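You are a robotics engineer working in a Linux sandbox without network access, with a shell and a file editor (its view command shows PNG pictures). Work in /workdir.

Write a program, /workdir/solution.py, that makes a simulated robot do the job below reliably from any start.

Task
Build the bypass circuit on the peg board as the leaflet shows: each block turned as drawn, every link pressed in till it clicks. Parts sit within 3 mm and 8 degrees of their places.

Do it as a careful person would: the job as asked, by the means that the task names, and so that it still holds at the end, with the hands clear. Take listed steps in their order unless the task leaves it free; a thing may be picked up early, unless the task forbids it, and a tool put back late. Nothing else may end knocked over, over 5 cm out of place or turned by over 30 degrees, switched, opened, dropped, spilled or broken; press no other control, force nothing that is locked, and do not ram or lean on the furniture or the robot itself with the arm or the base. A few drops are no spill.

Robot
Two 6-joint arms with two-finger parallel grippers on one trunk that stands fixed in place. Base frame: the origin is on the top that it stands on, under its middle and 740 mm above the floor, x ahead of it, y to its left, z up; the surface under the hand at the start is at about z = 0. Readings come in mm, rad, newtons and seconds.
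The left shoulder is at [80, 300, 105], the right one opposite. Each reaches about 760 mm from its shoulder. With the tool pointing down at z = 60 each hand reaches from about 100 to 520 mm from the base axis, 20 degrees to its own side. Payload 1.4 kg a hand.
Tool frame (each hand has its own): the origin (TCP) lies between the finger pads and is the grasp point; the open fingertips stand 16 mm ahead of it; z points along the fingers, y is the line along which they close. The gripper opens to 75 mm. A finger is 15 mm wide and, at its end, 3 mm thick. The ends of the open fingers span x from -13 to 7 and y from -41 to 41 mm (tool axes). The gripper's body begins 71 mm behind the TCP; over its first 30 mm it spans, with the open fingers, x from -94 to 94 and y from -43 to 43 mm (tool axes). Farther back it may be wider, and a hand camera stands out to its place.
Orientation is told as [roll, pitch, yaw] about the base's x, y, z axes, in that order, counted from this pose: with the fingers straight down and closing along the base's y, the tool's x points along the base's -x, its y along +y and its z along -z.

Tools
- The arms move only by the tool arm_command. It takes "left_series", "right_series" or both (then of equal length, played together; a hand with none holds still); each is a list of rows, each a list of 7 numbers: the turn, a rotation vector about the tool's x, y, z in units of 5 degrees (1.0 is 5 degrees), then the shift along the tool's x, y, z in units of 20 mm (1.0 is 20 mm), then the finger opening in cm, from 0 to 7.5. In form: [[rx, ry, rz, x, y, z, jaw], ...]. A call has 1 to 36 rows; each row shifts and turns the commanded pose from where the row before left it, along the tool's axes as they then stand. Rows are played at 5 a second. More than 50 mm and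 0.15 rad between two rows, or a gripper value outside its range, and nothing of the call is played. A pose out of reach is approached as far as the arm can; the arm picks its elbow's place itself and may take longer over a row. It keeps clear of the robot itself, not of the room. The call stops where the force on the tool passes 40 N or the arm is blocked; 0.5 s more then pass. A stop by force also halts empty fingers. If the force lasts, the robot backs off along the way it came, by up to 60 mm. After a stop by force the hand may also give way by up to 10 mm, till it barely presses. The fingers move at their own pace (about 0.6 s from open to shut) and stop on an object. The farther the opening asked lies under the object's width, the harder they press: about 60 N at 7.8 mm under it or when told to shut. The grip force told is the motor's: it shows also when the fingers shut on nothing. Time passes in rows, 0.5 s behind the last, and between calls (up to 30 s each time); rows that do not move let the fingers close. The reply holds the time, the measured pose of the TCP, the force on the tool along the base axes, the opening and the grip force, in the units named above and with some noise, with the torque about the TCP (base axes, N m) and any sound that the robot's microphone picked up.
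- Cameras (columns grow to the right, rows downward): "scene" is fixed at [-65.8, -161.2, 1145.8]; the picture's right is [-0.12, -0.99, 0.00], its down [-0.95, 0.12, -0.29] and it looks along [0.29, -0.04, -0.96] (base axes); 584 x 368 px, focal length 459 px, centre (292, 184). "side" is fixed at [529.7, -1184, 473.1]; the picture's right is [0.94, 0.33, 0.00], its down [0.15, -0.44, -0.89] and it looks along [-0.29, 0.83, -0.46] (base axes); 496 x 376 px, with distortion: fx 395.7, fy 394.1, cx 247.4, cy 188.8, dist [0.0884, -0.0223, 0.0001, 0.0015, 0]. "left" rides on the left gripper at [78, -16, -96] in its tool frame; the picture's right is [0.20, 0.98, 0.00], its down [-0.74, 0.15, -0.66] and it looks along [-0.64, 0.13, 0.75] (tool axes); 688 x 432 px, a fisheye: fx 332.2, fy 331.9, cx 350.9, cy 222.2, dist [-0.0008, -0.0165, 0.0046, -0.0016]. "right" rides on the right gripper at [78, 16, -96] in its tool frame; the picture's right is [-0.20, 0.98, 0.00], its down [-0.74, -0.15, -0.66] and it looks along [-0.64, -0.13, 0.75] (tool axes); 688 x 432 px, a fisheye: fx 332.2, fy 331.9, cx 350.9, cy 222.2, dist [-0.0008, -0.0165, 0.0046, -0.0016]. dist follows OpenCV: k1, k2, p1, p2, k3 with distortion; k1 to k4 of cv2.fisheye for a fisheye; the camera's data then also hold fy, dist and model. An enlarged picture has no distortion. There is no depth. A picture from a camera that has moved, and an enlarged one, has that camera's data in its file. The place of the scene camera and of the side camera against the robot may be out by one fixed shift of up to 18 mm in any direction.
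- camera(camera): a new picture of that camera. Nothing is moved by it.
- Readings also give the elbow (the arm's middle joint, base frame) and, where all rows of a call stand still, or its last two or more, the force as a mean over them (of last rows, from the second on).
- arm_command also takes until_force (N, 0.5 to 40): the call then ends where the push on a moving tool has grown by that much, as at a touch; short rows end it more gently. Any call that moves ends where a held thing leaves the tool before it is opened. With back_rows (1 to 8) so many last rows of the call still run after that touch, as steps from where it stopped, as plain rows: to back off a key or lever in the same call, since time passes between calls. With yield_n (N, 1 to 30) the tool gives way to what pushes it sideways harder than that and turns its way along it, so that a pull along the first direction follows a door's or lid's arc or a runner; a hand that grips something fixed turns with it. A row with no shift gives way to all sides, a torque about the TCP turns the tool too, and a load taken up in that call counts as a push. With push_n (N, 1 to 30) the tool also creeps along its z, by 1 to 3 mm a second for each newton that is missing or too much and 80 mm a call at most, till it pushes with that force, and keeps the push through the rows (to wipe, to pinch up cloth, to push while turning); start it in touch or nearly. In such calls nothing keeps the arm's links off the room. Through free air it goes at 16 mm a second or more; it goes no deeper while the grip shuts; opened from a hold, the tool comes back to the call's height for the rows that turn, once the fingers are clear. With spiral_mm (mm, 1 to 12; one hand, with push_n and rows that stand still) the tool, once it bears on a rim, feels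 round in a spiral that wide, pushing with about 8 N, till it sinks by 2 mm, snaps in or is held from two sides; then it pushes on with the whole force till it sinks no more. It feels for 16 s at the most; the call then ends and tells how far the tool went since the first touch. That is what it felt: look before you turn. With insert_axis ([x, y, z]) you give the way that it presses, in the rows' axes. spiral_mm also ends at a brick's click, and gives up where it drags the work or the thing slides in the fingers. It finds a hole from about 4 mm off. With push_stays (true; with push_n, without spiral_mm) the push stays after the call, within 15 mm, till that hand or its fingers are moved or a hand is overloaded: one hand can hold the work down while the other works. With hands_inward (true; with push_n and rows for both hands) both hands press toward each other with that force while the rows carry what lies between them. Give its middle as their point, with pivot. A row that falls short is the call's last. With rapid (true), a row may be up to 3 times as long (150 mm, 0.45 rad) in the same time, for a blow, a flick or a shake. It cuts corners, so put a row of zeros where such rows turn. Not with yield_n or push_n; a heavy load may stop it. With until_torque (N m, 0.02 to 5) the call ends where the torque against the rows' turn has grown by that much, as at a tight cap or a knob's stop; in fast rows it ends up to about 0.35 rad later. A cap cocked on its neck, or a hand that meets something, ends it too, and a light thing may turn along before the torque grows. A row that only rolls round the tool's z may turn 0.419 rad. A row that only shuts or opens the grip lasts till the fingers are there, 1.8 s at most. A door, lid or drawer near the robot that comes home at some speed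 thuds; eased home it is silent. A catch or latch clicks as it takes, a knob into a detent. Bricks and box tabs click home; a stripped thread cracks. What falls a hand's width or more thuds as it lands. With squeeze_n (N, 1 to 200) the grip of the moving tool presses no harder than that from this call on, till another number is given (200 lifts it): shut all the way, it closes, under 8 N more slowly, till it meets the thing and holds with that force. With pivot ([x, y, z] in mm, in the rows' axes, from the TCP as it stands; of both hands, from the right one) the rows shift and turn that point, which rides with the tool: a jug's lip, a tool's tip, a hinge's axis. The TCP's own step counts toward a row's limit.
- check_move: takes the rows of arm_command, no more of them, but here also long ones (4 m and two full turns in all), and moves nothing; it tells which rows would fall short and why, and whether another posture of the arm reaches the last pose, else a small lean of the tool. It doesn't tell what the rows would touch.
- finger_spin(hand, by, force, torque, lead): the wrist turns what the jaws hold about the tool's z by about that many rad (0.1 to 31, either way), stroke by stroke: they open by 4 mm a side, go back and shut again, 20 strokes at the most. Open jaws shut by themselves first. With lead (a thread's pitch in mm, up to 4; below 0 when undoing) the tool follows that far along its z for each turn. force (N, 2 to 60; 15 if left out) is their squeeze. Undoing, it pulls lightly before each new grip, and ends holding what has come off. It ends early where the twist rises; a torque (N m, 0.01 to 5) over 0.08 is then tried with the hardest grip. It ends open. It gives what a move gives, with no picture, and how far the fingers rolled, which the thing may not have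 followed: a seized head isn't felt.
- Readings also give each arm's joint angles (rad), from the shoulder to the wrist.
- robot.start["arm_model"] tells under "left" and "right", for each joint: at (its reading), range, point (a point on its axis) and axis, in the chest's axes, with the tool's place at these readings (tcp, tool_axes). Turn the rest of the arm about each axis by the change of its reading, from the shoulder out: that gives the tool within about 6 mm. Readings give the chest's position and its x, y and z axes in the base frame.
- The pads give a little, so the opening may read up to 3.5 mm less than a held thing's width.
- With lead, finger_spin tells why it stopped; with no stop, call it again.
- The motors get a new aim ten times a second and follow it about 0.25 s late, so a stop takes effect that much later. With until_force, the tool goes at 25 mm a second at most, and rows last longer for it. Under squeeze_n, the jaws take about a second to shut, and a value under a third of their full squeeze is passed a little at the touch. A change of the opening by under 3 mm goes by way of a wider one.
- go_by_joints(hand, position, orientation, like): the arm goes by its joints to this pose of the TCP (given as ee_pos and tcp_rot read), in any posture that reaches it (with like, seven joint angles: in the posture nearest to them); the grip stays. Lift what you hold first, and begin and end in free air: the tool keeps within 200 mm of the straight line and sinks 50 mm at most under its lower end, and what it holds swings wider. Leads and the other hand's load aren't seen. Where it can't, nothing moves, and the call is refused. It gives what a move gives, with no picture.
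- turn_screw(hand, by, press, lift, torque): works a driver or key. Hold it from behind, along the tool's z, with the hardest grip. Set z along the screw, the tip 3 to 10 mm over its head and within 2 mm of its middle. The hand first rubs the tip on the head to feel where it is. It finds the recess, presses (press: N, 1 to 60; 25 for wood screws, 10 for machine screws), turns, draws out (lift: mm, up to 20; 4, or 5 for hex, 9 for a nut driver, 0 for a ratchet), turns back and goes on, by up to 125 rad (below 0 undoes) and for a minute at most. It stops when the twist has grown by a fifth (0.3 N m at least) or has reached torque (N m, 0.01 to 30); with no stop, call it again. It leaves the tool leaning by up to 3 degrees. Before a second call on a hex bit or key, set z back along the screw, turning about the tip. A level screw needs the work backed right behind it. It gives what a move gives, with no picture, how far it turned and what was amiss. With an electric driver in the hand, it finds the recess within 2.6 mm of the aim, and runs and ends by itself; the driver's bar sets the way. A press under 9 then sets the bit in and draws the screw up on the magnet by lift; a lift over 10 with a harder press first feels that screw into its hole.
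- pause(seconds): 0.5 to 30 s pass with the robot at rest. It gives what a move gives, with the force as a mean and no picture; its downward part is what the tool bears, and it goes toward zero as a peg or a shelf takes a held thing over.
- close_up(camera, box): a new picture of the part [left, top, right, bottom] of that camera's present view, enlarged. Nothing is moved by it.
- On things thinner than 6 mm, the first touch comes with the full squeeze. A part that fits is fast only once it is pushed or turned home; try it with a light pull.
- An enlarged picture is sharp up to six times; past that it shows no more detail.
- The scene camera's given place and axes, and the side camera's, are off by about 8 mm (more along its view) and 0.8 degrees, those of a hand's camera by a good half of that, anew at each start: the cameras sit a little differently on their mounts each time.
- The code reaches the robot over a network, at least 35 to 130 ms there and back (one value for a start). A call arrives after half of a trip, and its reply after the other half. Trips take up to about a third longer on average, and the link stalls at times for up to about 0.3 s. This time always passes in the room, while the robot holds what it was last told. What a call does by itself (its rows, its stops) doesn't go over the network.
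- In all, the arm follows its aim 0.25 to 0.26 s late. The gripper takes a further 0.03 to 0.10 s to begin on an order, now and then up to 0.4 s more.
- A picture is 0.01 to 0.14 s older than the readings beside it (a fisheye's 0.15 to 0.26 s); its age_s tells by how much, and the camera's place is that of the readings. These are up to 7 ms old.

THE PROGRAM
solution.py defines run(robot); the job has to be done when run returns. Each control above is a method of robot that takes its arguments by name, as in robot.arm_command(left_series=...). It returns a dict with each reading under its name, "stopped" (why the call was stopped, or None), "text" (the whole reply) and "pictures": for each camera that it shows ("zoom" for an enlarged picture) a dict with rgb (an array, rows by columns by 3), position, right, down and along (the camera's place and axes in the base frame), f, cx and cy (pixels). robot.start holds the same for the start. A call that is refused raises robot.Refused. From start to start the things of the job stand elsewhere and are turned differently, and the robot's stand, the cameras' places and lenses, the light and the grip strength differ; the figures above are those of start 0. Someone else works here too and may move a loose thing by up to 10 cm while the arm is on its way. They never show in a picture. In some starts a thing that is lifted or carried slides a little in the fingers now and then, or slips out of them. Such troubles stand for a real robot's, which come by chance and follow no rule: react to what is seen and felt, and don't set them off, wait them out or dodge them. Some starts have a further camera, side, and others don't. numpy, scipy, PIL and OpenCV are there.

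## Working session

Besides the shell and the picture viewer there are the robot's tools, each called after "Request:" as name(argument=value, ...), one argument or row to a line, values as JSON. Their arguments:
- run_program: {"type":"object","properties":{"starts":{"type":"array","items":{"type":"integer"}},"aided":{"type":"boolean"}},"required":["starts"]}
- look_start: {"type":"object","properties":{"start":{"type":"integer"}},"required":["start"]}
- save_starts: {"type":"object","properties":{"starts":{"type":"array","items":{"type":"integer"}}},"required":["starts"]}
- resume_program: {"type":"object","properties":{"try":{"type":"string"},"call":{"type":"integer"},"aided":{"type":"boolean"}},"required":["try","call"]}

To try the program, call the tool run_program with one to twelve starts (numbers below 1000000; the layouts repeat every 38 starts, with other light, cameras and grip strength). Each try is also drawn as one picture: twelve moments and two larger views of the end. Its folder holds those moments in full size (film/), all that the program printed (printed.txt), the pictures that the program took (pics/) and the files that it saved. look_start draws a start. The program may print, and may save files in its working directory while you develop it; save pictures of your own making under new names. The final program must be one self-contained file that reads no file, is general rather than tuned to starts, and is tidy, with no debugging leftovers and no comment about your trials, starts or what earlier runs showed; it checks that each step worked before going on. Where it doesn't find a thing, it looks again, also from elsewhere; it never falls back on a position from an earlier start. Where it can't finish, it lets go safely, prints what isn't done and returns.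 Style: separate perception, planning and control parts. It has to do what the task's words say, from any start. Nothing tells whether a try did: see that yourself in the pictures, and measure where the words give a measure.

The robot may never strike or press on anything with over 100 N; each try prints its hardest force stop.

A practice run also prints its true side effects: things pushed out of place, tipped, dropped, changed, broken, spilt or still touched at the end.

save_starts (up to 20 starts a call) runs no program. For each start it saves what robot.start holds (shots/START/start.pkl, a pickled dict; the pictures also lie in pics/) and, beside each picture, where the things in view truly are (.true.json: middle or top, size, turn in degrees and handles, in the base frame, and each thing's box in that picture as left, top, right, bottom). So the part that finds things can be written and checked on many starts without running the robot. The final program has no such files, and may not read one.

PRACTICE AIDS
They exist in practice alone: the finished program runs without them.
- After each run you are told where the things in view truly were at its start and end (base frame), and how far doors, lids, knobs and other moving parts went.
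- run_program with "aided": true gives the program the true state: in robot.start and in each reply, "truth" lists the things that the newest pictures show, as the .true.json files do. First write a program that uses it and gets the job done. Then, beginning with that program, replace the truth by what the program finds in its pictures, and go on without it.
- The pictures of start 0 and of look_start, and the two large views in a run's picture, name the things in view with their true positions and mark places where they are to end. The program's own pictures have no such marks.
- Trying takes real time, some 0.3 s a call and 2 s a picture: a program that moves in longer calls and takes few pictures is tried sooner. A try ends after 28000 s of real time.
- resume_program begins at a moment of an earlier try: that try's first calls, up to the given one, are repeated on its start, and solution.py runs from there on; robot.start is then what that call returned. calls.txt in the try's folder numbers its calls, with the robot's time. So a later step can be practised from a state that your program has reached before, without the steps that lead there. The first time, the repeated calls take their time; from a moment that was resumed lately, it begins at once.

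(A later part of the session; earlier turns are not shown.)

```bash
cd /workdir/src; cat 40_room.py 45_grasps.py 50_planner.py
```

```text
# ======================================================================
# Planning: room for the arms, and paths
# ======================================================================

ARM_PIECES = [  # the index of the joint frame that carries the piece, and the piece
    (0, coarse_box((-36, -36, -105), (36, 36, 0))),
    (1, coarse_box((-36, -42, -36), (36, 42, 306))),
    (2, coarse_box((-42, -45, -42), (80, 45, 92))),
    (2, coarse_box((60, -38, 26), (278, 38, 94))),
    (3, coarse_box((-45, -42, -108), (52, 42, 34))),
    (5, coarse_box((-34, -34, -70), (34, 34, 34))),
    (6, coarse_box((-96, -44, -101), (9, 44, -62))),
]
CAMERA_CASE = box((-12, -12, -22), (12, 12, 2), spacing=8.0)
CAMERA_STALK = coarse_box((0, -24, -125), (80, 24, -100))
KEEP_OUT = [((84, -22, -128), 65), ((-36, 0, -68), 119), ((-23, 0, 19), 103)]   # spheres that bar the upper arm's axis
HAND_SPHERES = np.array([(79, -8, -133, 63), (-12, 35, -26, 66), (-41, -7, -105, 114), (-6, -31, -13, 60)])
TRUNK_RODS = np.array([(55, 220, 44, 0, 160, 0, 0), (0, 0, 0, 0, 0, 41, 14), (0, 0, 90, -210, 0, 490, -16)])
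FINGER_BODIES = {side: [Solid(piece.corners, spacing=3.0 + 5 * index) for index, piece in enumerate(pieces)]
                 + [box((-95, min(side, 26 * side), -71), (7, max(side, 26 * side), -42), spacing=10.0)]
                 for side, pieces in FINGER_PIECES.items()}


def hand_bodies(side, tool, opening):
    bodies = [Body(piece, tool @ shift(0, finger * opening / 2, 0), margin)
              for finger, pieces in FINGER_BODIES.items() for piece, margin in zip(pieces, (0.0, 1.0, 3.0))]
    return bodies + [Body(CAMERA_CASE, tool @ MOUNTS[side], 3.0), Body(CAMERA_STALK, tool, 3.0)]


def arm_bodies(side, joints, opening):
    """All of an arm, from its foot to its fingers."""
    frames = joint_frames(side, joints)
    return [Body(piece, frames[index], 4.0) for index, piece in ARM_PIECES] + hand_bodies(side, frames[-1], opening)


def trunk_leeway(side, tool):
    """About how much nearer the robot would let a hand come to the arms' feet and the mast.

    The robot's own check is mimicked by spheres (centre, radius) on the hand and rods (start, run, radius).
    """
    centres = apply(tool, HAND_SPHERES[:, :3] * (1, side, 1))
    centres[:, 1] = np.abs(centres[:, 1])
    offsets, runs = centres[:, None] - TRUNK_RODS[:, :3], TRUNK_RODS[:, 3:6]
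    offsets -= np.clip((offsets * runs).sum(-1) / (runs * runs).sum(-1), 0, 1)[..., None] * runs
    return (np.linalg.norm(offsets, axis=-1) - HAND_SPHERES[:, 3:] - TRUNK_RODS[:, 6]).min()


class Room:
    """What stands in an arm's way, above a floor."""

    def __init__(self, bodies, floor=-np.inf):
        self.bodies, self.floor = bodies, floor
        self.centres = np.array([apply(body.pose, body.solid.centre) for body in bodies])
        self.reaches = np.array([body.solid.radius + body.margin for body in bodies])
        self.planes = [body.solid.planes @ inverse(body.pose) - [0, 0, 0, body.margin] for body in bodies]

    def clearance(self, movers, enough=10.0):
        """The least gap between the movers and the room, margins taken off, or `enough`."""
        def gap(points, planes):
            return (points @ planes[:, :3].T + planes[:, 3]).max(-1).min()

        least = enough
        for mover in movers:
            centre, reach = apply(mover.pose, mover.solid.centre), mover.solid.radius + mover.margin
            if centre[2] - reach - self.floor < least:
                least = min(least, apply(mover.pose, mover.solid.corners)[:, 2].min() - mover.margin - self.floor)
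            for index in np.flatnonzero(np.linalg.norm(self.centres - centre, axis=1) - self.reaches - reach < least):
                if gap(centre, self.planes[index]) - reach < least:
                    body = self.bodies[index]
                    corners = apply(inverse(mover.pose) @ body.pose, body.solid.corners)
                    least = min(least, gap(corners, mover.solid.planes) - body.margin - mover.margin,
                                gap(apply(mover.pose, mover.solid.hull_points), self.planes[index]) - mover.margin)
        return least


@dataclass
class Posture:
    """What decides an arm's outline, apart from its joint angles."""
    side: int
    offsets: np.ndarray
    opening: float = 75.0
    load: Body = None         # a held part, in the tool's frame

    def joints_for(self, tool, spare=0.06):
        """Joint angles that put the tool there and keep off the joints' ends, or None."""
        joints = solve_joints(self.side, tool)
        return joints if joints is not None and self.allows(joints, spare) else None

    def limited(self, joints, spare=0.045):
        """The nearest joint angles that keep off the joints' ends, where the arm would stop."""
        low, high = joint_limits(self.side) + self.offsets
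        return np.clip(joints, low + spare, high - spare)

    def allows(self, joints, spare):
        low, high = joint_limits(self.side)
        if np.any(joints - self.offsets < low + spare) or np.any(joints - self.offsets > high - spare):
            return False
        _, ahead, _, pitch, _, _ = to_cylinder(joints)
        if SHOULDER_OFFSET + ahead - WRIST_LINK * math.sin(pitch) < 70 + 100 * spare:
            return False
        if ahead > 330:
            return True
        frames = joint_frames(self.side, joints - self.offsets)
        centres = apply(inverse(frames[1]) @ frames[-1], [np.multiply(centre, (1, self.side, 1)) for centre, _ in KEEP_OUT])
        centres[:, 2] -= np.clip(centres[:, 2], 0, UPPER_ARM)
        return np.all(np.linalg.norm(centres, axis=1) > [radius + 50 * spare for _, radius in KEEP_OUT])

    def clearance(self, room, joints, enough=10.0):
        """The gap between the arm and the room, and between its fingers and its own foot and upper arm."""
        bodies = arm_bodies(self.side, joints, self.opening)
        load = [Body(self.load.solid, forward(self.side, joints) @ self.load.pose)] if self.load else []
        if to_cylinder(joints)[1] < 280:
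            enough = Room(bodies[:2]).clearance(bodies[len(ARM_PIECES):-2] + load, enough)
        return room.clearance(bodies[2:] + load, enough)


def line_path(posture, start, end, step):
    """Joint angles that take the tool straight from one pose to another, or None."""
    path = [posture.joints_for(tool, -0.1) for tool in poses_between(start, end, step, step / 200)]
    return None if any(joints is None for joints in path) else [posture.limited(joints, 0.01) for joints in path]


def sweep(posture, start, end):
    """Joint angles between two postures, with the wrist kept level as it swings round the arm's foot."""
    a, b = to_cylinder(start), to_cylinder(end)
    heading, ahead, up, pitch, swing, roll = np.abs(b - a)
    length = math.hypot(heading * (max(a[1], b[1]) + 120) + 170 * swing, ahead + 240 * pitch, up) + 45 * roll
    count = int(max(length / 28, math.hypot(heading + roll, pitch, swing) / 0.11)) + 1
    return [posture.limited(from_cylinder(*(a + (b - a) * share))) for share in np.arange(1, count + 1) / count]


def raised(joints, height, inward=0.0, upright=0.0):
    """A posture with the wrist higher, nearer by a share and the hand straighter by a share."""
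    heading, ahead, up, pitch, swing, roll = to_cylinder(joints)
    up = min(up + height, 400.0)
    ahead = min(ahead + inward * (230 - ahead), math.sqrt(505 ** 2 - up ** 2))
    return from_cylinder(heading, ahead, up, pitch * (1 - upright), swing * (1 - upright), roll)


def find_path(posture, room, start, end, wanted=12.0):
    """A free way between two postures, as low as may be, or None."""
    ends = [(to_cylinder(joints), posture.clearance(room, joints, wanted)) for joints in (start, end)]

    def is_free(joints):
        need = min(wanted, *(gap - 1.5 + 0.12 * np.abs((to_cylinder(joints) - place) * [300, 1, 1, 200, 200, 60]).max()
                             for place, gap in ends))
        return posture.allows(joints, -0.1) and posture.clearance(room, joints, need) >= need

    random = np.random.default_rng(0)
    detours = [[]] + [[raised(joints, height, inward, inward) for joints in (start, end)]
                      for inward in (0.0, 0.4, 1.0) for height in (12, 25, 45, 80, 130)]
    detours += [[raised(joints, *random.random(3) * [180, 1, 1]) + random.normal(0, [0.25, 0, 0, 0, 0, 0.6])
                 for joints in (start, end)] for _ in range(60)]
    for stops in detours:
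        legs = [sweep(posture, a, b) for a, b in zip([start] + stops, stops + [end])]
        path = [joints for leg in legs for joints in leg + leg[-1:]][:-1]
        if all(map(is_free, path[::5] + path)):
            return path
    return None


def viewpoints(posture, room, target, distances, clearance):
    """Postures (cost, joint angles) in which the hand's camera has the target in front of the fingers."""
    found = []
    for distance, tilt, heading in itertools.product(distances, (0, -18, 18, 34), np.arange(16) * np.pi / 8):
        axes = rot_z(heading) @ rot_y(-tilt * DEG) @ DOWN
        sight = axes @ unit(np.array([-0.45, 0.1 * posture.side, 0.89]))
        eye = target - distance * sight
        joints = posture.joints_for(pose(axes, eye - axes @ MOUNTS[posture.side][:3, 3]), 0.12)
        if (joints is not None and trunk_leeway(posture.side, forward(posture.side, joints)) > 15
                and posture.clearance(room, joints, clearance) >= clearance
                and not hidden((target - 40 * sight)[None], eye, room.bodies)[0]):
            found.append((distance / 60 + abs(tilt) / 25, joints))
    return found


# ======================================================================
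# Planning: grasps and handovers
# ======================================================================

@dataclass(eq=False)
class Grasp:
    pose: np.ndarray          # of the tool, in the part's frame
    axis: int                 # the part's axis along which the fingers close
    width: float
    cost: float = 0.0
    entry: np.ndarray = None  # the tool's pose before the fingers close, which may turn the part
    span: float = None        # the width that the part shows to the fingers then
    is_measured: bool = False

    def __post_init__(self):
        if self.entry is None:
            self.entry, self.span = self.pose, self.width


def grasps(kind, part_pose):
    """The ways to pinch a part from above, the best first."""
    down = -part_pose[2, :3]
    widths = kind.size - [0, 0, kind.is_link * PIN_LENGTH]
    found = []
    for axis, sign in itertools.product(range(3), (1, -1)):
        if abs(down[axis]) > np.sin(28 * DEG):
            continue
        closing = sign * np.eye(3)[axis]
        ahead = unit(down - down[axis] * np.eye(3)[axis])
        across = np.cross(closing, ahead)
        half_depth, half_length = np.abs([ahead, across]) @ widths / 2
        slides = (0, -3, 3) if half_length < 10 else (0,) if kind.is_link and axis == 2 else (0, -8, 8)
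        for lean, overlap, slide in itertools.product((0, -14, 14, -28, 26, -38, -46), (1.0, 0.6), slides):
            axes = np.stack([across, closing, ahead], 1) @ rot_y(lean * DEG)
            lowest = max(ahead @ axes @ [x, 0, FINGERTIP] for x in (-7, 6))
            pad = across @ axes @ [-2, 0, 10]
            depth = overlap * min(2 * half_depth - 2.8, 13.0) - half_depth
            position = kind.centre + (depth - lowest) * ahead + (slide - pad) * across
            found.append(Grasp(pose(axes, position), axis, widths[axis],
                               (lean / 20) ** 2 + 5 * (1 - overlap) + 1.5 * bool(slide)))
    return sorted(found, key=lambda grasp: grasp.cost)


def skewed(kind, grasp):
    """Variants of a grasp that meet the part at an angle and turn it square as the fingers close."""
    if kind.is_link and grasp.axis == 0:
        return
    closing = grasp.pose[:3, 1]
    along = unit(np.eye(3)[np.argmax(np.abs(grasp.pose[:3, 2]))])
    for yaw, roll in itertools.product((0, -15, 15, -30, 30), (0, -20, 20) if kind.is_link else (0,)):
        if yaw or roll:
            rotation = turn(along * yaw * DEG) @ turn(np.cross(closing, along) * roll * DEG)
            entry = pose(rotation, kind.centre - rotation @ kind.centre) @ grasp.pose
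            span = grasp.width + 30 * math.sin(abs(yaw) * DEG) + 12 * math.sin(abs(roll) * DEG)
            yield replace(grasp, entry=entry, span=span, cost=grasp.cost + (abs(yaw) + abs(roll)) / 10)


MEETING_TURNS = Rotation.random(1500, random_state=0).as_matrix()
MEETING_GAP, MEETING_RUN = 9.0, 45.0


def hands_fit(giver, given, taker, taken):
    """The room that two hands leave each other on one part, in the handover and on their ways out."""
    least = 10.0
    for give, take, back, forth in ((0, 1, 0, 0), (0, 1, 0, 12), (1, 0, 0, 0), (1, 0, 12, 0)):
        a = hand_bodies(giver, given.pose @ shift(0, 0, -back), given.width + 2 * MEETING_GAP * give)
        b = hand_bodies(taker, taken.pose @ shift(0, 0, -forth), taken.width + 2 * MEETING_GAP * take)
        least = min(Room(a).clearance(b, least), Room(b).clearance(a, least))
    return least


def find_meeting(giver, given, taker, taken, room):
    """A pose in the air at which one arm can take a part from the other, or None."""
    options = []
    for position, rotation in itertools.product(((260, 0, 140), (330, 0, 140), (280, 0, 200)), MEETING_TURNS):
        place = pose(rotation, position)
        tools = place @ given.pose, place @ taken.pose
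        if max(tool[2, 2] for tool in tools) > 0.2 or (tools[0][1, 2] - tools[1][1, 2]) * giver.side > 0:
            continue
        joints = [posture.joints_for(tool @ shift(0, 0, -back), 0.12)
                  for posture, tool in zip((giver, taker), tools) for back in (0, MEETING_RUN)]
        if all(angles is not None for angles in joints):
            options.append((position[2] / 100 + np.abs(np.array(joints)[:, 3:]).max(), place, joints))
    for _, place, joints in sorted(options, key=lambda option: option[0])[:40]:
        giving, taking = arm_bodies(giver.side, joints[0], 75), arm_bodies(taker.side, joints[2], 75)
        apart = min(Room(a).clearance(b[:6], 25) for a, b in ((giving, taking), (taking, giving)))
        if apart >= 25 and all(posture.clearance(room, angles, 15) >= 15
                               for posture, angles in zip((giver, giver, taker, taker), joints)):
            return place
    return None


# ======================================================================
# Planning: which part goes where, by which hand
# ======================================================================

HOVER = 35.0
SPOT = Solid([(46 * np.cos(a), 46 * np.sin(a), z) for a in np.arange(12) * np.pi / 6 for z in (1, 20)], spacing=12.0)


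def parked(side):
    return np.array([2.3 * side, 0.1, 1.6, 1.44, 0.0, 0.0])


def looking_width(grasp):
    """An opening at which the camera sees the whole part between the fingers."""
    return min(75.0, grasp.span + 44)


@dataclass(frozen=True)
class Care:
    """How much room a grasp has to leave."""
    gap: float                # between the open finger and the part
    clearance: float          # to everything else
    leeway: float             # before the robot itself bars the move
    skews: bool = False
    spares_loose_parts: bool = True


CARES = [Care(6.0, 1.5, 12.0), Care(4.0, -0.5, 6.0), Care(4.0, -0.5, 0.0, True), Care(4.0, -4.0, -8.0, True, False)]


@dataclass
class Delivery:
    """Where a held part goes: into a slot, onto the table, or to the other hand."""
    target: np.ndarray
    cost: float
    slot: Slot = None
    taken: Grasp = None


@dataclass
class Plan:
    part: Part
    side: int
    grasp: Grasp
    care: Care
    hover: np.ndarray         # joint angles above the grasp
    cost: float


def resting(kind, part_pose):
    """The part laid squarely on the table at the origin, the same side up."""
    up = part_pose[2, :3]
    axis = np.argmax(np.abs(up))
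    rotation = turn_onto(np.sign(up[axis]) * np.eye(3)[axis], np.array([0.0, 0.0, 1.0]))
    if up[axis] < 0 and axis == 2:
        rotation = rot_x(np.pi)
    centred = pose(rotation, -rotation @ kind.centre)
    return lifted(centred, -apply(centred, kind.bounds.corners)[:, 2].min())


class Planner:
    """Plans the next move of one part toward the open slots of its kind."""

    def __init__(self, layout, part, slots, joints, care):
        self.layout, self.part, self.kind, self.joints, self.care = layout, part, part.kind, joints, care
        self.others = [other.body for other in layout.loose if other is not part]
        self.slots = [slot for slot in slots if slot.kind is part.kind and self.is_free(layout.board @ slot.pose, -2.0)]
        self.postures = {side: Posture(side, layout.calibration.offsets(side)) for side in joints}
        self.rooms = {side: Room(layout.fixed_bodies() + self.others * care.spares_loose_parts
                                 + arm_bodies(-side, parked(-side), 75), floor=-3.0) for side in joints}
        self.upright_grasps = [grasp for grasp in grasps(part.kind, np.eye(4)) if grasp.cost < 2.0]
        self.into_slot = functools.cache(self._into_slot)

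    def is_free(self, part_pose, clearance, bodies=()):
        bodies = [*bodies, *self.others]
        return not bodies or Room(bodies).clearance([Body(self.kind.bounds, part_pose)], clearance) >= clearance

    def access(self, side, part_pose, grasp, picking=False):
        """The cost and the hover posture of picking along the fingers or of placing from above, or None."""
        posture, tool = self.postures[side], part_pose @ (grasp.entry if picking else grasp.pose)
        hover = backed(tool, HOVER) if picking else lifted(tool, HOVER)
        if (low := posture.joints_for(tool)) is None or (high := posture.joints_for(hover)) is None:
            return None
        leeway = min(20.0, trunk_leeway(side, tool), trunk_leeway(side, hover))
        if leeway < self.care.leeway:
            return None
        opening = (grasp.span if picking else grasp.width) + 2 * self.care.gap
        gap = replace(posture, opening=opening).clearance(self.rooms[side], low, 5.0)
        if gap < self.care.clearance or replace(posture, opening=looking_width(grasp)).clearance(
                self.rooms[side], high, 5.0) < self.care.clearance + 2:
            return None
        return 0.6 * (5.0 - gap) + 0.15 * (20.0 - leeway) + 0.3 * abs(low[5]) + 1.5 * max(0.0, 0.9 - high[2]), high

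    def _into_slot(self, side, grasp):
        """The best way to seat the part as it is held, or None."""
        if self.kind.is_link and (grasp.axis != 1 or grasp.pose[2, 2] > -np.cos(34 * DEG)):
            return None
        options = []
        for slot, yaw in itertools.product(self.slots, np.arange(0, 6, self.kind.period)):
            target = self.layout.board @ slot.pose @ pose(rot_z(yaw))
            if access := self.access(side, target, grasp):
                options.append(Delivery(target, access[0], slot))
        return min(options, key=lambda option: option.cost, default=None)

    def spots(self, near):
        """Free places on the table, those first that are near a point and the board."""
        places = self.layout.open_table()
        order = np.argsort(np.linalg.norm(places - near[:2], axis=1)
                           + 1.5 * np.linalg.norm(places - self.layout.board[:2, 3], axis=1))
        room = Room(self.layout.fixed_bodies() + self.others)
        return (place for place in places[order] if room.clearance([Body(SPOT, shift(*place, 0))], 1.0) >= 1.0)

    def onto_table(self, side, grasp, rest, onward):
        """A free place where the part can be set down in this rest, or None.

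        With `onward`, a hand must be able to seat it from there.
        """
        if (rest @ grasp.pose)[2, 2] > -0.65:
            return None
        seating = [(other, next_grasp) for next_grasp in self.upright_grasps * onward for other in self.postures
                   if self.into_slot(other, next_grasp)]
        if onward and not seating:
            return None
        middle = np.array([330.0, 200.0 * side])
        for place in self.spots(self.part.centre if onward else middle):
            options = []
            for yaw in np.arange(12) * np.pi / 6:
                target = flat_pose(*place, yaw) @ rest
                if self.postures[side].joints_for(lifted(target @ grasp.pose, HOVER + 20), 0.15) is None:
                    continue
                costs = [next_grasp.cost for other, next_grasp in seating if self.postures[other].joints_for(
                    lifted(target @ next_grasp.pose, HOVER + 20), 0.25) is not None]
                if costs or not onward:
                    options.append((min(costs, default=0.0), yaw, target))
            for _, _, target in sorted(options, key=lambda option: option[:2]):
                if self.access(side, target, grasp) and (
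                        not onward or any(self.access(other, target, next_grasp, True) for other, next_grasp in seating)):
                    return Delivery(target, 8.0)
        return None

    def to_other_hand(self, side, grasp):
        """A handover after which the other hand can stand the part upright, or None."""
        takes = [taken for taken in self.upright_grasps if taken.axis != grasp.axis
                 and (not self.kind.is_link or 0 in (taken.axis, grasp.axis))]
        room = Room(self.layout.fixed_bodies(), floor=25.0)
        for taken in sorted(takes, key=lambda taken: taken.cost + 3 * (self.into_slot(-side, taken) is None)):
            if hands_fit(side, grasp, -side, taken) > 1.5:
                meeting = find_meeting(self.postures[side], grasp, self.postures[-side], taken, room)
                if meeting is not None:
                    return Delivery(meeting, 8.0, taken=taken)
        return None

    def ways(self):
        """The kinds of delivery as functions of side and grasp, the best first."""
        rest, upright = resting(self.kind, self.part.pose), resting(self.kind, np.eye(4))
        relay = functools.partial(self.onto_table, rest=upright, onward=True)
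        aside = [functools.partial(self.onto_table, rest=attitude, onward=False) for attitude in (upright, rest)]
        if self.part.pose[2, 2] > 0.8:
            return [self.into_slot, relay, aside[0]]
        return [self.into_slot, relay, aside[0], self.to_other_hand, aside[1]]

    def delivery(self, side, grasp, may_hand_over):
        """What to do with the part as it is now held, or None."""
        ways = [way for way in self.ways() if may_hand_over or way != self.to_other_hand]
        return next(filter(None, (way(side, grasp) for way in ways)), None)

    def picks(self, sides, plain_only):
        """Plans to pick the part up, the best first.  A grasp that failed twice is left out."""
        picks, options = [], grasps(self.kind, self.part.pose)
        if self.care.skews:
            options = [variant for grasp in options for variant in skewed(self.kind, grasp)]
        for grasp, side in itertools.product(options, sides):
            gaps = [pose_gap(miss, self.part.pose @ grasp.entry) for miss in self.part.misses]
            misses = sum(distance < 12 and angle < 10 * DEG for distance, angle in gaps)
            if misses >= 2 or (plain_only and picks and grasp.cost > 2.0):
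                continue
            if access := self.access(side, self.part.pose, grasp, True):
                travel = np.abs(access[1] - self.joints[side]).max()
                cost = grasp.cost + access[0] + 0.8 * min(travel, 1.5) + 3 * misses
                picks.append(Plan(self.part, side, grasp, self.care, access[1], cost))
        return sorted(picks, key=lambda pick: pick.cost)

    def plan(self, sides, direct_only):
        """The grasp by one of these hands that leads to the best delivery, or None."""
        picks = self.picks(sides, direct_only)
        direct = [replace(pick, cost=pick.cost + delivery.cost) for pick in picks[:40]
                  if (delivery := self.into_slot(pick.side, pick.grasp))]
        best = min(direct, key=lambda pick: pick.cost, default=None)
        if direct_only or (best and best.cost < picks[0].cost + 8):
            return best
        for way in self.ways()[1:]:
            for pick in picks[:40 if way == self.to_other_hand else 6]:
                if way(pick.side, pick.grasp):
                    return replace(pick, cost=pick.cost + 8)
        return best
```

```bash
cd /workdir/src; cat 60_control.py 65_scout.py
```

```text
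# ======================================================================
# Control: the arms and their cameras
# ======================================================================

TOUCH = 10.0
ROW_UNITS = np.array([5 * DEG] * 3 + [20] * 3)
DOWNWARD = np.array([0.0, 0.0, -1.0])


class Trouble(Exception):
    """A step didn't work out."""


class Arm:
    """One arm: where it truly is, what it holds, and the calls that move it."""

    def __init__(self, rig, name):
        self.rig, self.name, self.side = rig, name, SIDES[name]
        self.jaw = self.opening = 75.0
        self.push = 0.0           # the upward force on the tool
        self.part = self.grasp = None
        self.deliveries = 0       # how often it has set out with the held part
        self.play = np.zeros(6)
        self.motor_joints = None

    def read(self, reply):
        told = pose(Rotation.from_euler("xyz", reply[self.name + "_tcp_rot"]).as_matrix() @ DOWN,
                    reply[self.name + "_ee_pos"])
        joints = solve_joints(self.side, told)
        if joints is None:
            angles = np.array(reply[self.name + "_joint angles"])[[0, 1, 3, 4, 5, 6]] - [0, 0, 0, 0, np.pi / 2, 0]
            joints = angles * [-self.side, 1, 1, 1, self.side, self.side]
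        if self.motor_joints is not None:
            self.play = np.clip(self.play - (joints - self.motor_joints), -BACKLASH, BACKLASH)
        self.motor_joints = joints
        self.opening, self.push = reply[self.name + "_grip_width"], reply[self.name + "_ft_force"][2]

    @property
    def link_joints(self):
        return self.motor_joints + self.play

    @property
    def tool(self):
        return self.rig.calibration.tool(self.side, self.link_joints)

    @property
    def joints(self):
        """The joint angles of a faultless arm with its tool where this one's is."""
        joints = solve_joints(self.side, self.tool)
        return self.link_joints + self.rig.calibration.offsets(self.side) if joints is None else joints

    @property
    def camera(self):
        return self.rig.calibration.camera(self.side, self.link_joints)

    @property
    def posture(self):
        load = self.part and Body(self.part.kind.bounds, inverse(self.grasp.pose))
        return Posture(self.side, self.rig.calibration.offsets(self.side), np.clip(self.jaw, self.opening, 75), load)

    @property
    def load(self):
        """The held part as a list of bodies."""
        return [Body(self.part.kind.bounds, self.tool @ inverse(self.grasp.pose), 1.5)] if self.part else []

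    @property
    def bodies(self):
        return arm_bodies(self.side, self.joints, self.opening) + self.load

    def load_error(self, target):
        """How far the held part is above where a pose of the tool would put it, and how far aside its worse end is."""
        ends = apply(inverse(self.grasp.pose), [(side * self.part.kind.size[0] / 2, 0, 0) for side in (-1, 1)])
        errors = apply(self.tool, ends) - apply(target, ends)
        return errors[:, 2].mean(), np.abs(errors[:, :2]).max()

    def holds(self, width):
        return -3.0 < self.opening - width < 2.5

    def check_hold(self):
        if self.part and not self.holds(self.grasp.width):
            raise Trouble(f"the {self.part.kind.name} slipped in the {self.name} hand")

    def _play(self, twists, **options):
        """Play rows; tells whether they were stopped."""
        rows = [[*map(float, twist / ROW_UNITS), min(self.jaw, 75.0) / 10] for twist in twists]
        return bool(self.rig.call("arm_command", **{self.name + "_series": rows}, **options)["stopped"])

    def follow(self, path, force=None):
        """Go through joint angles, one row for each.  With a force, a touch ends it; tells whether one did."""
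        for first in range(0, len(path), 24):
            poses = [self.rig.calibration.reading(self.side, self.joints)]
            for joints in path[first:first + 24]:
                poses += poses_between(poses[-1], self.rig.calibration.reading(self.side, joints), 48.0, 0.145)
            twists = [pose_twist(inverse(a) @ b) for a, b in zip(poses, poses[1:] + poses[-1:])]
            stopped = any(self._play(twists[row:row + 36], **({"until_force": force} if force else {}))
                          for row in range(0, len(twists), 36))
            self.check_hold()
            if stopped and not force:
                raise Trouble(f"the {self.name} arm was stopped: {self.rig.reply['stopped']}")
            if stopped:
                return True
        return False

    def line(self, target, step=15.0, force=None):
        path = line_path(self.posture, self.tool, target, step)
        if path is None:
            raise Trouble(f"the {self.name} hand can't reach its aim")
        return self.follow(path, force)

    def advance(self, target, way, distance):
        """Go to a distance short of a pose along a direction, but not back; tells whether it met something.

        Going back would take the joints through their slack and spoil the aim.
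        """
        left = (target[:3, 3] - self.tool[:3, 3]) @ way
        return self.line(shift(*(-min(distance, left - 0.2) * way)) @ target, 4.0, force=TOUCH)

    def approach(self, target, way, distances):
        """Near a pose along a direction in stages, each of which makes up for the last one's error."""
        touched = any(self.advance(target, way, distance) for distance in distances)
        if touched and (target[:3, 3] - self.tool[:3, 3]) @ way > 4:
            raise Trouble(f"the {self.name} hand met something on its way")

    def set_jaw(self, opening):
        self.jaw = float(opening)
        self._play(np.zeros((2, 6)))

    def grip(self, part, grasp):
        """Shut the fingers on a part.  They square it between them, and leave its other errors as they are."""
        error = pose_twist(inverse(part.pose @ grasp.entry) @ self.tool) * [0, 1, 0, 1, 0, 1]
        self.set_jaw(0)
        if not self.holds(grasp.width):
            raise Trouble(f"the {self.name} hand didn't get the {part.kind.name}")
        self.part, self.deliveries = part, 0
        self.grasp = Grasp(grasp.pose @ twist_pose(error), grasp.axis, grasp.width)

    def release(self, gap):
        self.part = self.grasp = None
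        self.set_jaw(self.opening + 2 * gap)

    def picture(self):
        self.rig.call("pause", seconds=0.5)
        return Picture(self.rig.call("camera", camera=self.name)["pictures"][self.name])

    def two_views(self, body, picture):
        """This hand's present view, and an enlargement of the stretch of it that shows a body."""
        pixels = picture.project(apply(inverse(self.camera) @ body.pose, body.solid.corners))
        half = np.clip(0.5 * np.ptp(pixels, axis=0).max() + 15, 60, 200)
        middle = np.clip((pixels.min(0) + pixels.max(0)) / 2, half, [picture.width - half, picture.height - half])
        corners = np.concatenate([middle - half, middle + half]).tolist()
        close = Picture(self.rig.call("close_up", camera=self.name, box=corners)["pictures"]["zoom"])
        return (picture, self.camera), (close, self.camera)


class Rig:
    """The robot as a whole."""

    def __init__(self, robot):
        self.robot = robot
        self.calibration = Calibration()
        self.arms = {side: Arm(self, name) for name, side in SIDES.items()}
        self.clicks = 0           # links heard going home, less those heard coming out
        self.read(robot.start)

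    def read(self, reply):
        self.reply = reply
        heard = str(reply.get("heard"))
        self.clicks += ("snap" in heard or "click" in heard) - ("pop" in heard)
        for arm in self.arms.values():
            arm.read(reply)

    def call(self, name, **arguments):
        try:
            reply = getattr(self.robot, name)(**arguments)
        except self.robot.Refused as refusal:
            raise Trouble(f"a call was refused: {refusal}") from None
        if "left_ee_pos" in reply:
            self.read(reply)
        return reply

    def scene_picture(self):
        """The scene camera's view at about a pixel to the millimetre."""
        whole = self.call("camera", camera="scene")["pictures"]["scene"]
        scale = min(4, math.ceil(whole["position"][2] / whole["f"] / 1.1))
        size = np.array(whole["rgb"].shape[1::-1]) / scale
        boxes = [[*(size * cell).tolist(), *(size * cell + size).tolist()] for cell in np.ndindex(scale, scale)]
        tiles = [self.call("close_up", camera="scene", box=corners)["pictures"]["zoom"] for corners in boxes]
        return stitched(whole, tiles, scale)


# ======================================================================
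# Control: going about and looking
# ======================================================================

class Scout:
    """Moves the arms about the table and keeps the layout up to date from their cameras."""

    def __init__(self, rig):
        self.rig, self.arms, self.calibration = rig, rig.arms, rig.calibration
        self.layout = Layout(rig.calibration)
        self.scene_camera = None

    def room(self, arm):
        loose = [part.body for part in self.layout.loose]
        return Room(self.layout.fixed_bodies() + loose + self.arms[-arm.side].bodies, BLOCK_HEIGHT)

    def travel(self, arm, goal, wanted=12.0):
        """Take an arm to a posture by a free way."""
        if goal is None:
            raise Trouble(f"the {arm.name} hand can't reach its aim")
        goal = arm.posture.limited(goal)
        room, tool = self.room(arm), forward(arm.side, goal)
        for attempt in range(3):
            distance, angle = pose_gap(arm.tool, tool)
            if attempt and distance < 8 and angle < 3 * DEG:
                return
            paths = (find_path(arm.posture, room, arm.joints, goal, gap) for gap in (wanted, wanted / 2, 2.0))
            is_near = distance < 20 and angle < 6 * DEG
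            path = sweep(arm.posture, arm.joints, goal) if is_near else next(filter(None, paths), None)
            if path is None:
                raise Trouble(f"the {arm.name} arm has no free way")
            arm.follow(path)
        if pose_gap(arm.tool, tool)[0] > 12:
            raise Trouble(f"the {arm.name} arm fell short")

    def park(self, arm, wanted=20.0):
        if np.abs(arm.joints - parked(arm.side)).max() > 0.15:
            self.travel(arm, parked(arm.side), wanted)

    def robot_bodies(self):
        return [body for arm in self.arms.values() for body in arm.bodies]

    def screens(self, arm):
        """What of the robot can hide things from this arm's camera."""
        return gripper_blockers(arm.tool, arm.opening) + arm.bodies[:2] + arm.load + self.arms[-arm.side].bodies

    def see_fingers(self, arm, picture):
        fit = fit_fingers((picture, arm.camera), arm.tool, arm.opening)
        if fit.support > 0.7:
            self.calibration.see_fingers(arm.side, inverse(arm.camera) @ fit.pose, fit.covariance)

    def see_board(self, arm, picture):
        """The board's pose as this arm has to reckon with it here, or None."""
        doubt = self.calibration.doubt(arm.side, arm.link_joints)
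        fit = self.layout.fit_board((picture, arm.camera), self.screens(arm), doubt)
        if fit.support < 0.55 or fit.count < 60:
            return None
        seen = inverse(arm.camera) @ fit.pose
        return arm.camera @ seen if self.calibration.see_board(arm.side, arm.link_joints, seen, fit.covariance) else None

    def see_load(self, arm, picture):
        """Measure how the held part sits in the hand."""
        (wide, close), part, grasp = arm.two_views(arm.load[0], picture), arm.part, arm.grasp
        held = fit_load(wide, close, arm.tool, arm.opening, part.kind, inverse(grasp.pose), grasp.is_measured)
        if held is None:
            return
        if part.kind.is_link and not grasp.is_measured:
            held = held_attitude(close, arm.tool, arm.opening, part.kind, held)
            part.pose = part.pose @ grasp.pose @ held
        arm.grasp = Grasp(inverse(held), int(np.argmax(np.abs(held[1, :3]))), grasp.width, is_measured=True)

    def see_parts(self, arm, picture, point, radius):
        view, screens = (picture, arm.camera), self.screens(arm)
        self.layout.see_rack(view, screens)
        return self.layout.see_parts(view, screens, point[:2] - radius, point[:2] + radius, HAND_DOUBT)

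    def views_of(self, point, distances, clearance):
        """Arms and postures from which a point shows, the best first."""
        options = []
        for arm in self.arms.values():
            room = Room(self.layout.fixed_bodies() + arm_bodies(-arm.side, parked(-arm.side), 75), BLOCK_HEIGHT)
            options += [(cost + 0.3 * np.abs(joints - arm.joints).max(), arm, joints) for cost, joints
                        in viewpoints(replace(arm.posture, opening=75.0), room, point, distances, clearance)]
        return [option[1:] for option in sorted(options, key=lambda option: option[0])]

    def pictures_of(self, point, most, distances=(200, 260), clearance=20.0):
        """Pictures (arm, picture) of a point, each taken from another side."""
        eyes = []
        for arm, joints in self.views_of(point, distances, clearance):
            eye = self.calibration.camera(arm.side, joints)[:3, 3]
            if len(eyes) < most and all(np.linalg.norm(eye - other) > 110 for other in eyes):
                eyes.append(eye)
                self.park(self.arms[-arm.side])
                arm.jaw = 75.0
                self.travel(arm, joints)
                yield arm, arm.picture()

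    def find_board(self, scene):
        """Get a first rough place for the board, from the scene camera or else from high over the table."""
        from_hands = ((picture, arm.camera) for y in (-250.0, 0.0, 250.0)
                      for arm, picture in self.pictures_of(np.array([300.0, y, 0.0]), 1, (440,), 60.0))
        for view in itertools.chain([(scene, scene.told)], from_hands):
            for ranges in ((120, 440, 6), (180, 520, 45)):
                fit = locate(self.layout.board_members(), view, shift(320, 0, 0), ranges, spread(0.8, 2, 10, 10))
                if fit.support > 0.5:
                    self.calibration.state[:3] = *fit.pose[:2, 3], yaw_of(fit.pose)
                    return fit.pose if view[0] is scene else self.layout.board
        raise Trouble("the board was not found")

    def calibrate(self, arm):
        """Learn the arm's errors from those views of the board that tell the most about them."""
        def merit(view):
            cost, joints = view
            doubt = self.calibration.doubt(arm.side, joints) / spread(0.3, 0.3, 1.0, 1.0)
            return np.log1p(doubt ** 2).sum() - 1.2 * cost if good else -abs(cost - 4.7)

        self.park(self.arms[-arm.side], 30.0)
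        views = viewpoints(arm.posture, self.room(arm), self.layout.board[:3, 3], (210, 280, 360, 440), 45.0)
        good = 0
        for _ in range(min(8, len(views))):
            _, joints = views.pop(int(np.argmax([merit(view) for view in views])))
            with contextlib.suppress(Trouble):
                self.travel(arm, joints, 45.0)
            picture = arm.picture()
            self.see_fingers(arm, picture)
            good += self.see_board(arm, picture) is not None
            if good == 4:
                break

    def set_up(self):
        """Clear the scene camera's view, find the board, calibrate both arms on it and take in the table."""
        for arm in self.arms.values():
            self.see_fingers(arm, arm.picture())
            drawn_in = np.array([arm.joints[0], -0.35, 2.0, 1.45, 0.0, 0.0])
            arm.follow(sweep(arm.posture, arm.joints, drawn_in) + sweep(arm.posture, drawn_in, parked(arm.side)))
        scene, robot = self.rig.scene_picture(), self.robot_bodies()
        from_board = inverse(self.find_board(scene)) @ scene.told
        rough = self.layout.board
        self.layout.see_fixed_things((scene, rough @ from_board), robot)
        for arm in sorted(self.arms.values(), key=lambda arm: arm.side * rough[1, 3]):
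            self.calibrate(arm)
        self.scene_camera = self.layout.board @ from_board
        self.take_in(scene, robot)

    def take_in(self, scene, robot):
        self.layout.see_fixed_things((scene, self.scene_camera), robot)
        self.layout.see_parts((scene, self.scene_camera), robot, *WORKSPACE, SCENE_DOUBT)

    def survey(self):
        """Look at the whole table again through the scene camera."""
        for arm in self.arms.values():
            self.park(arm)
        self.take_in(self.rig.scene_picture(), self.robot_bodies())

    def inspect(self, point, kind=None):
        """Look round a point, from a second side too unless a part of this kind turns up."""
        point = np.array([*point[:2], 10.0])
        elsewhere = [part for part in self.layout.loose if np.linalg.norm(part.centre - point) > 40]
        for arm, picture in self.pictures_of(point, 2):
            if any(part.kind is kind and part not in elsewhere for part in self.see_parts(arm, picture, point, 160)):
                return

    def look_further(self, cells, anchor):
        """Look at the stretch of these cells of the table where a part is likeliest to lie."""
        neighbours = np.linalg.norm(cells[:, None] - cells, axis=-1) < 70
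        best = np.argmax(neighbours @ np.exp(-np.linalg.norm(cells - anchor[:2, 3], axis=1) / 200))
        point = np.array([*cells[best], 10.0])
        self.layout.cell_doubts[self.layout.near(point, 45)] = HAND_DOUBT
        for arm, picture in self.pictures_of(point, 1):
            self.see_parts(arm, picture, point, 200)

    def search(self, kinds):
        """The looks to take for a missing part of these kinds, from the quickest to the most thorough."""
        for_links = any(kind.is_link for kind in kinds)
        anchor = self.layout.rack if for_links and self.layout.rack is not None else self.layout.board
        for doubt, most in ((SCENE_DOUBT, 2), (SCENE_DOUBT, 14), (HAND_DOUBT, 40)):
            for hint in [hint for hint in self.layout.hints if hint.kind in kinds][:most]:
                self.layout.hints.remove(hint)
                yield functools.partial(self.inspect, hint.centre, hint.kind)
            for _ in range(most):
                if len(cells := self.layout.unseen(doubt)):
                    yield functools.partial(self.look_further, cells, anchor)
            yield self.survey

    def misfits(self, slots, pictures=()):
        """Those of the slots whose parts are seen from two sides not to sit right."""
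        middle = apply(self.layout.board, np.mean([slot.pose[:3, 3] for slot in slots], 0))
        doubts = collections.Counter()
        for arm, picture in itertools.chain(pictures, self.pictures_of(middle, 3)):
            if (board := self.see_board(arm, picture)) is not None:
                sits = {slot: self.layout.sits((picture, arm.camera), self.screens(arm), board, slot) for slot in slots}
                slots = [slot for slot in slots if not sits[slot]]
                doubts.update(slot for slot in slots if sits[slot] is not None)
            if not slots:
                break
        return [slot for slot in slots if doubts[slot] >= 2]
```

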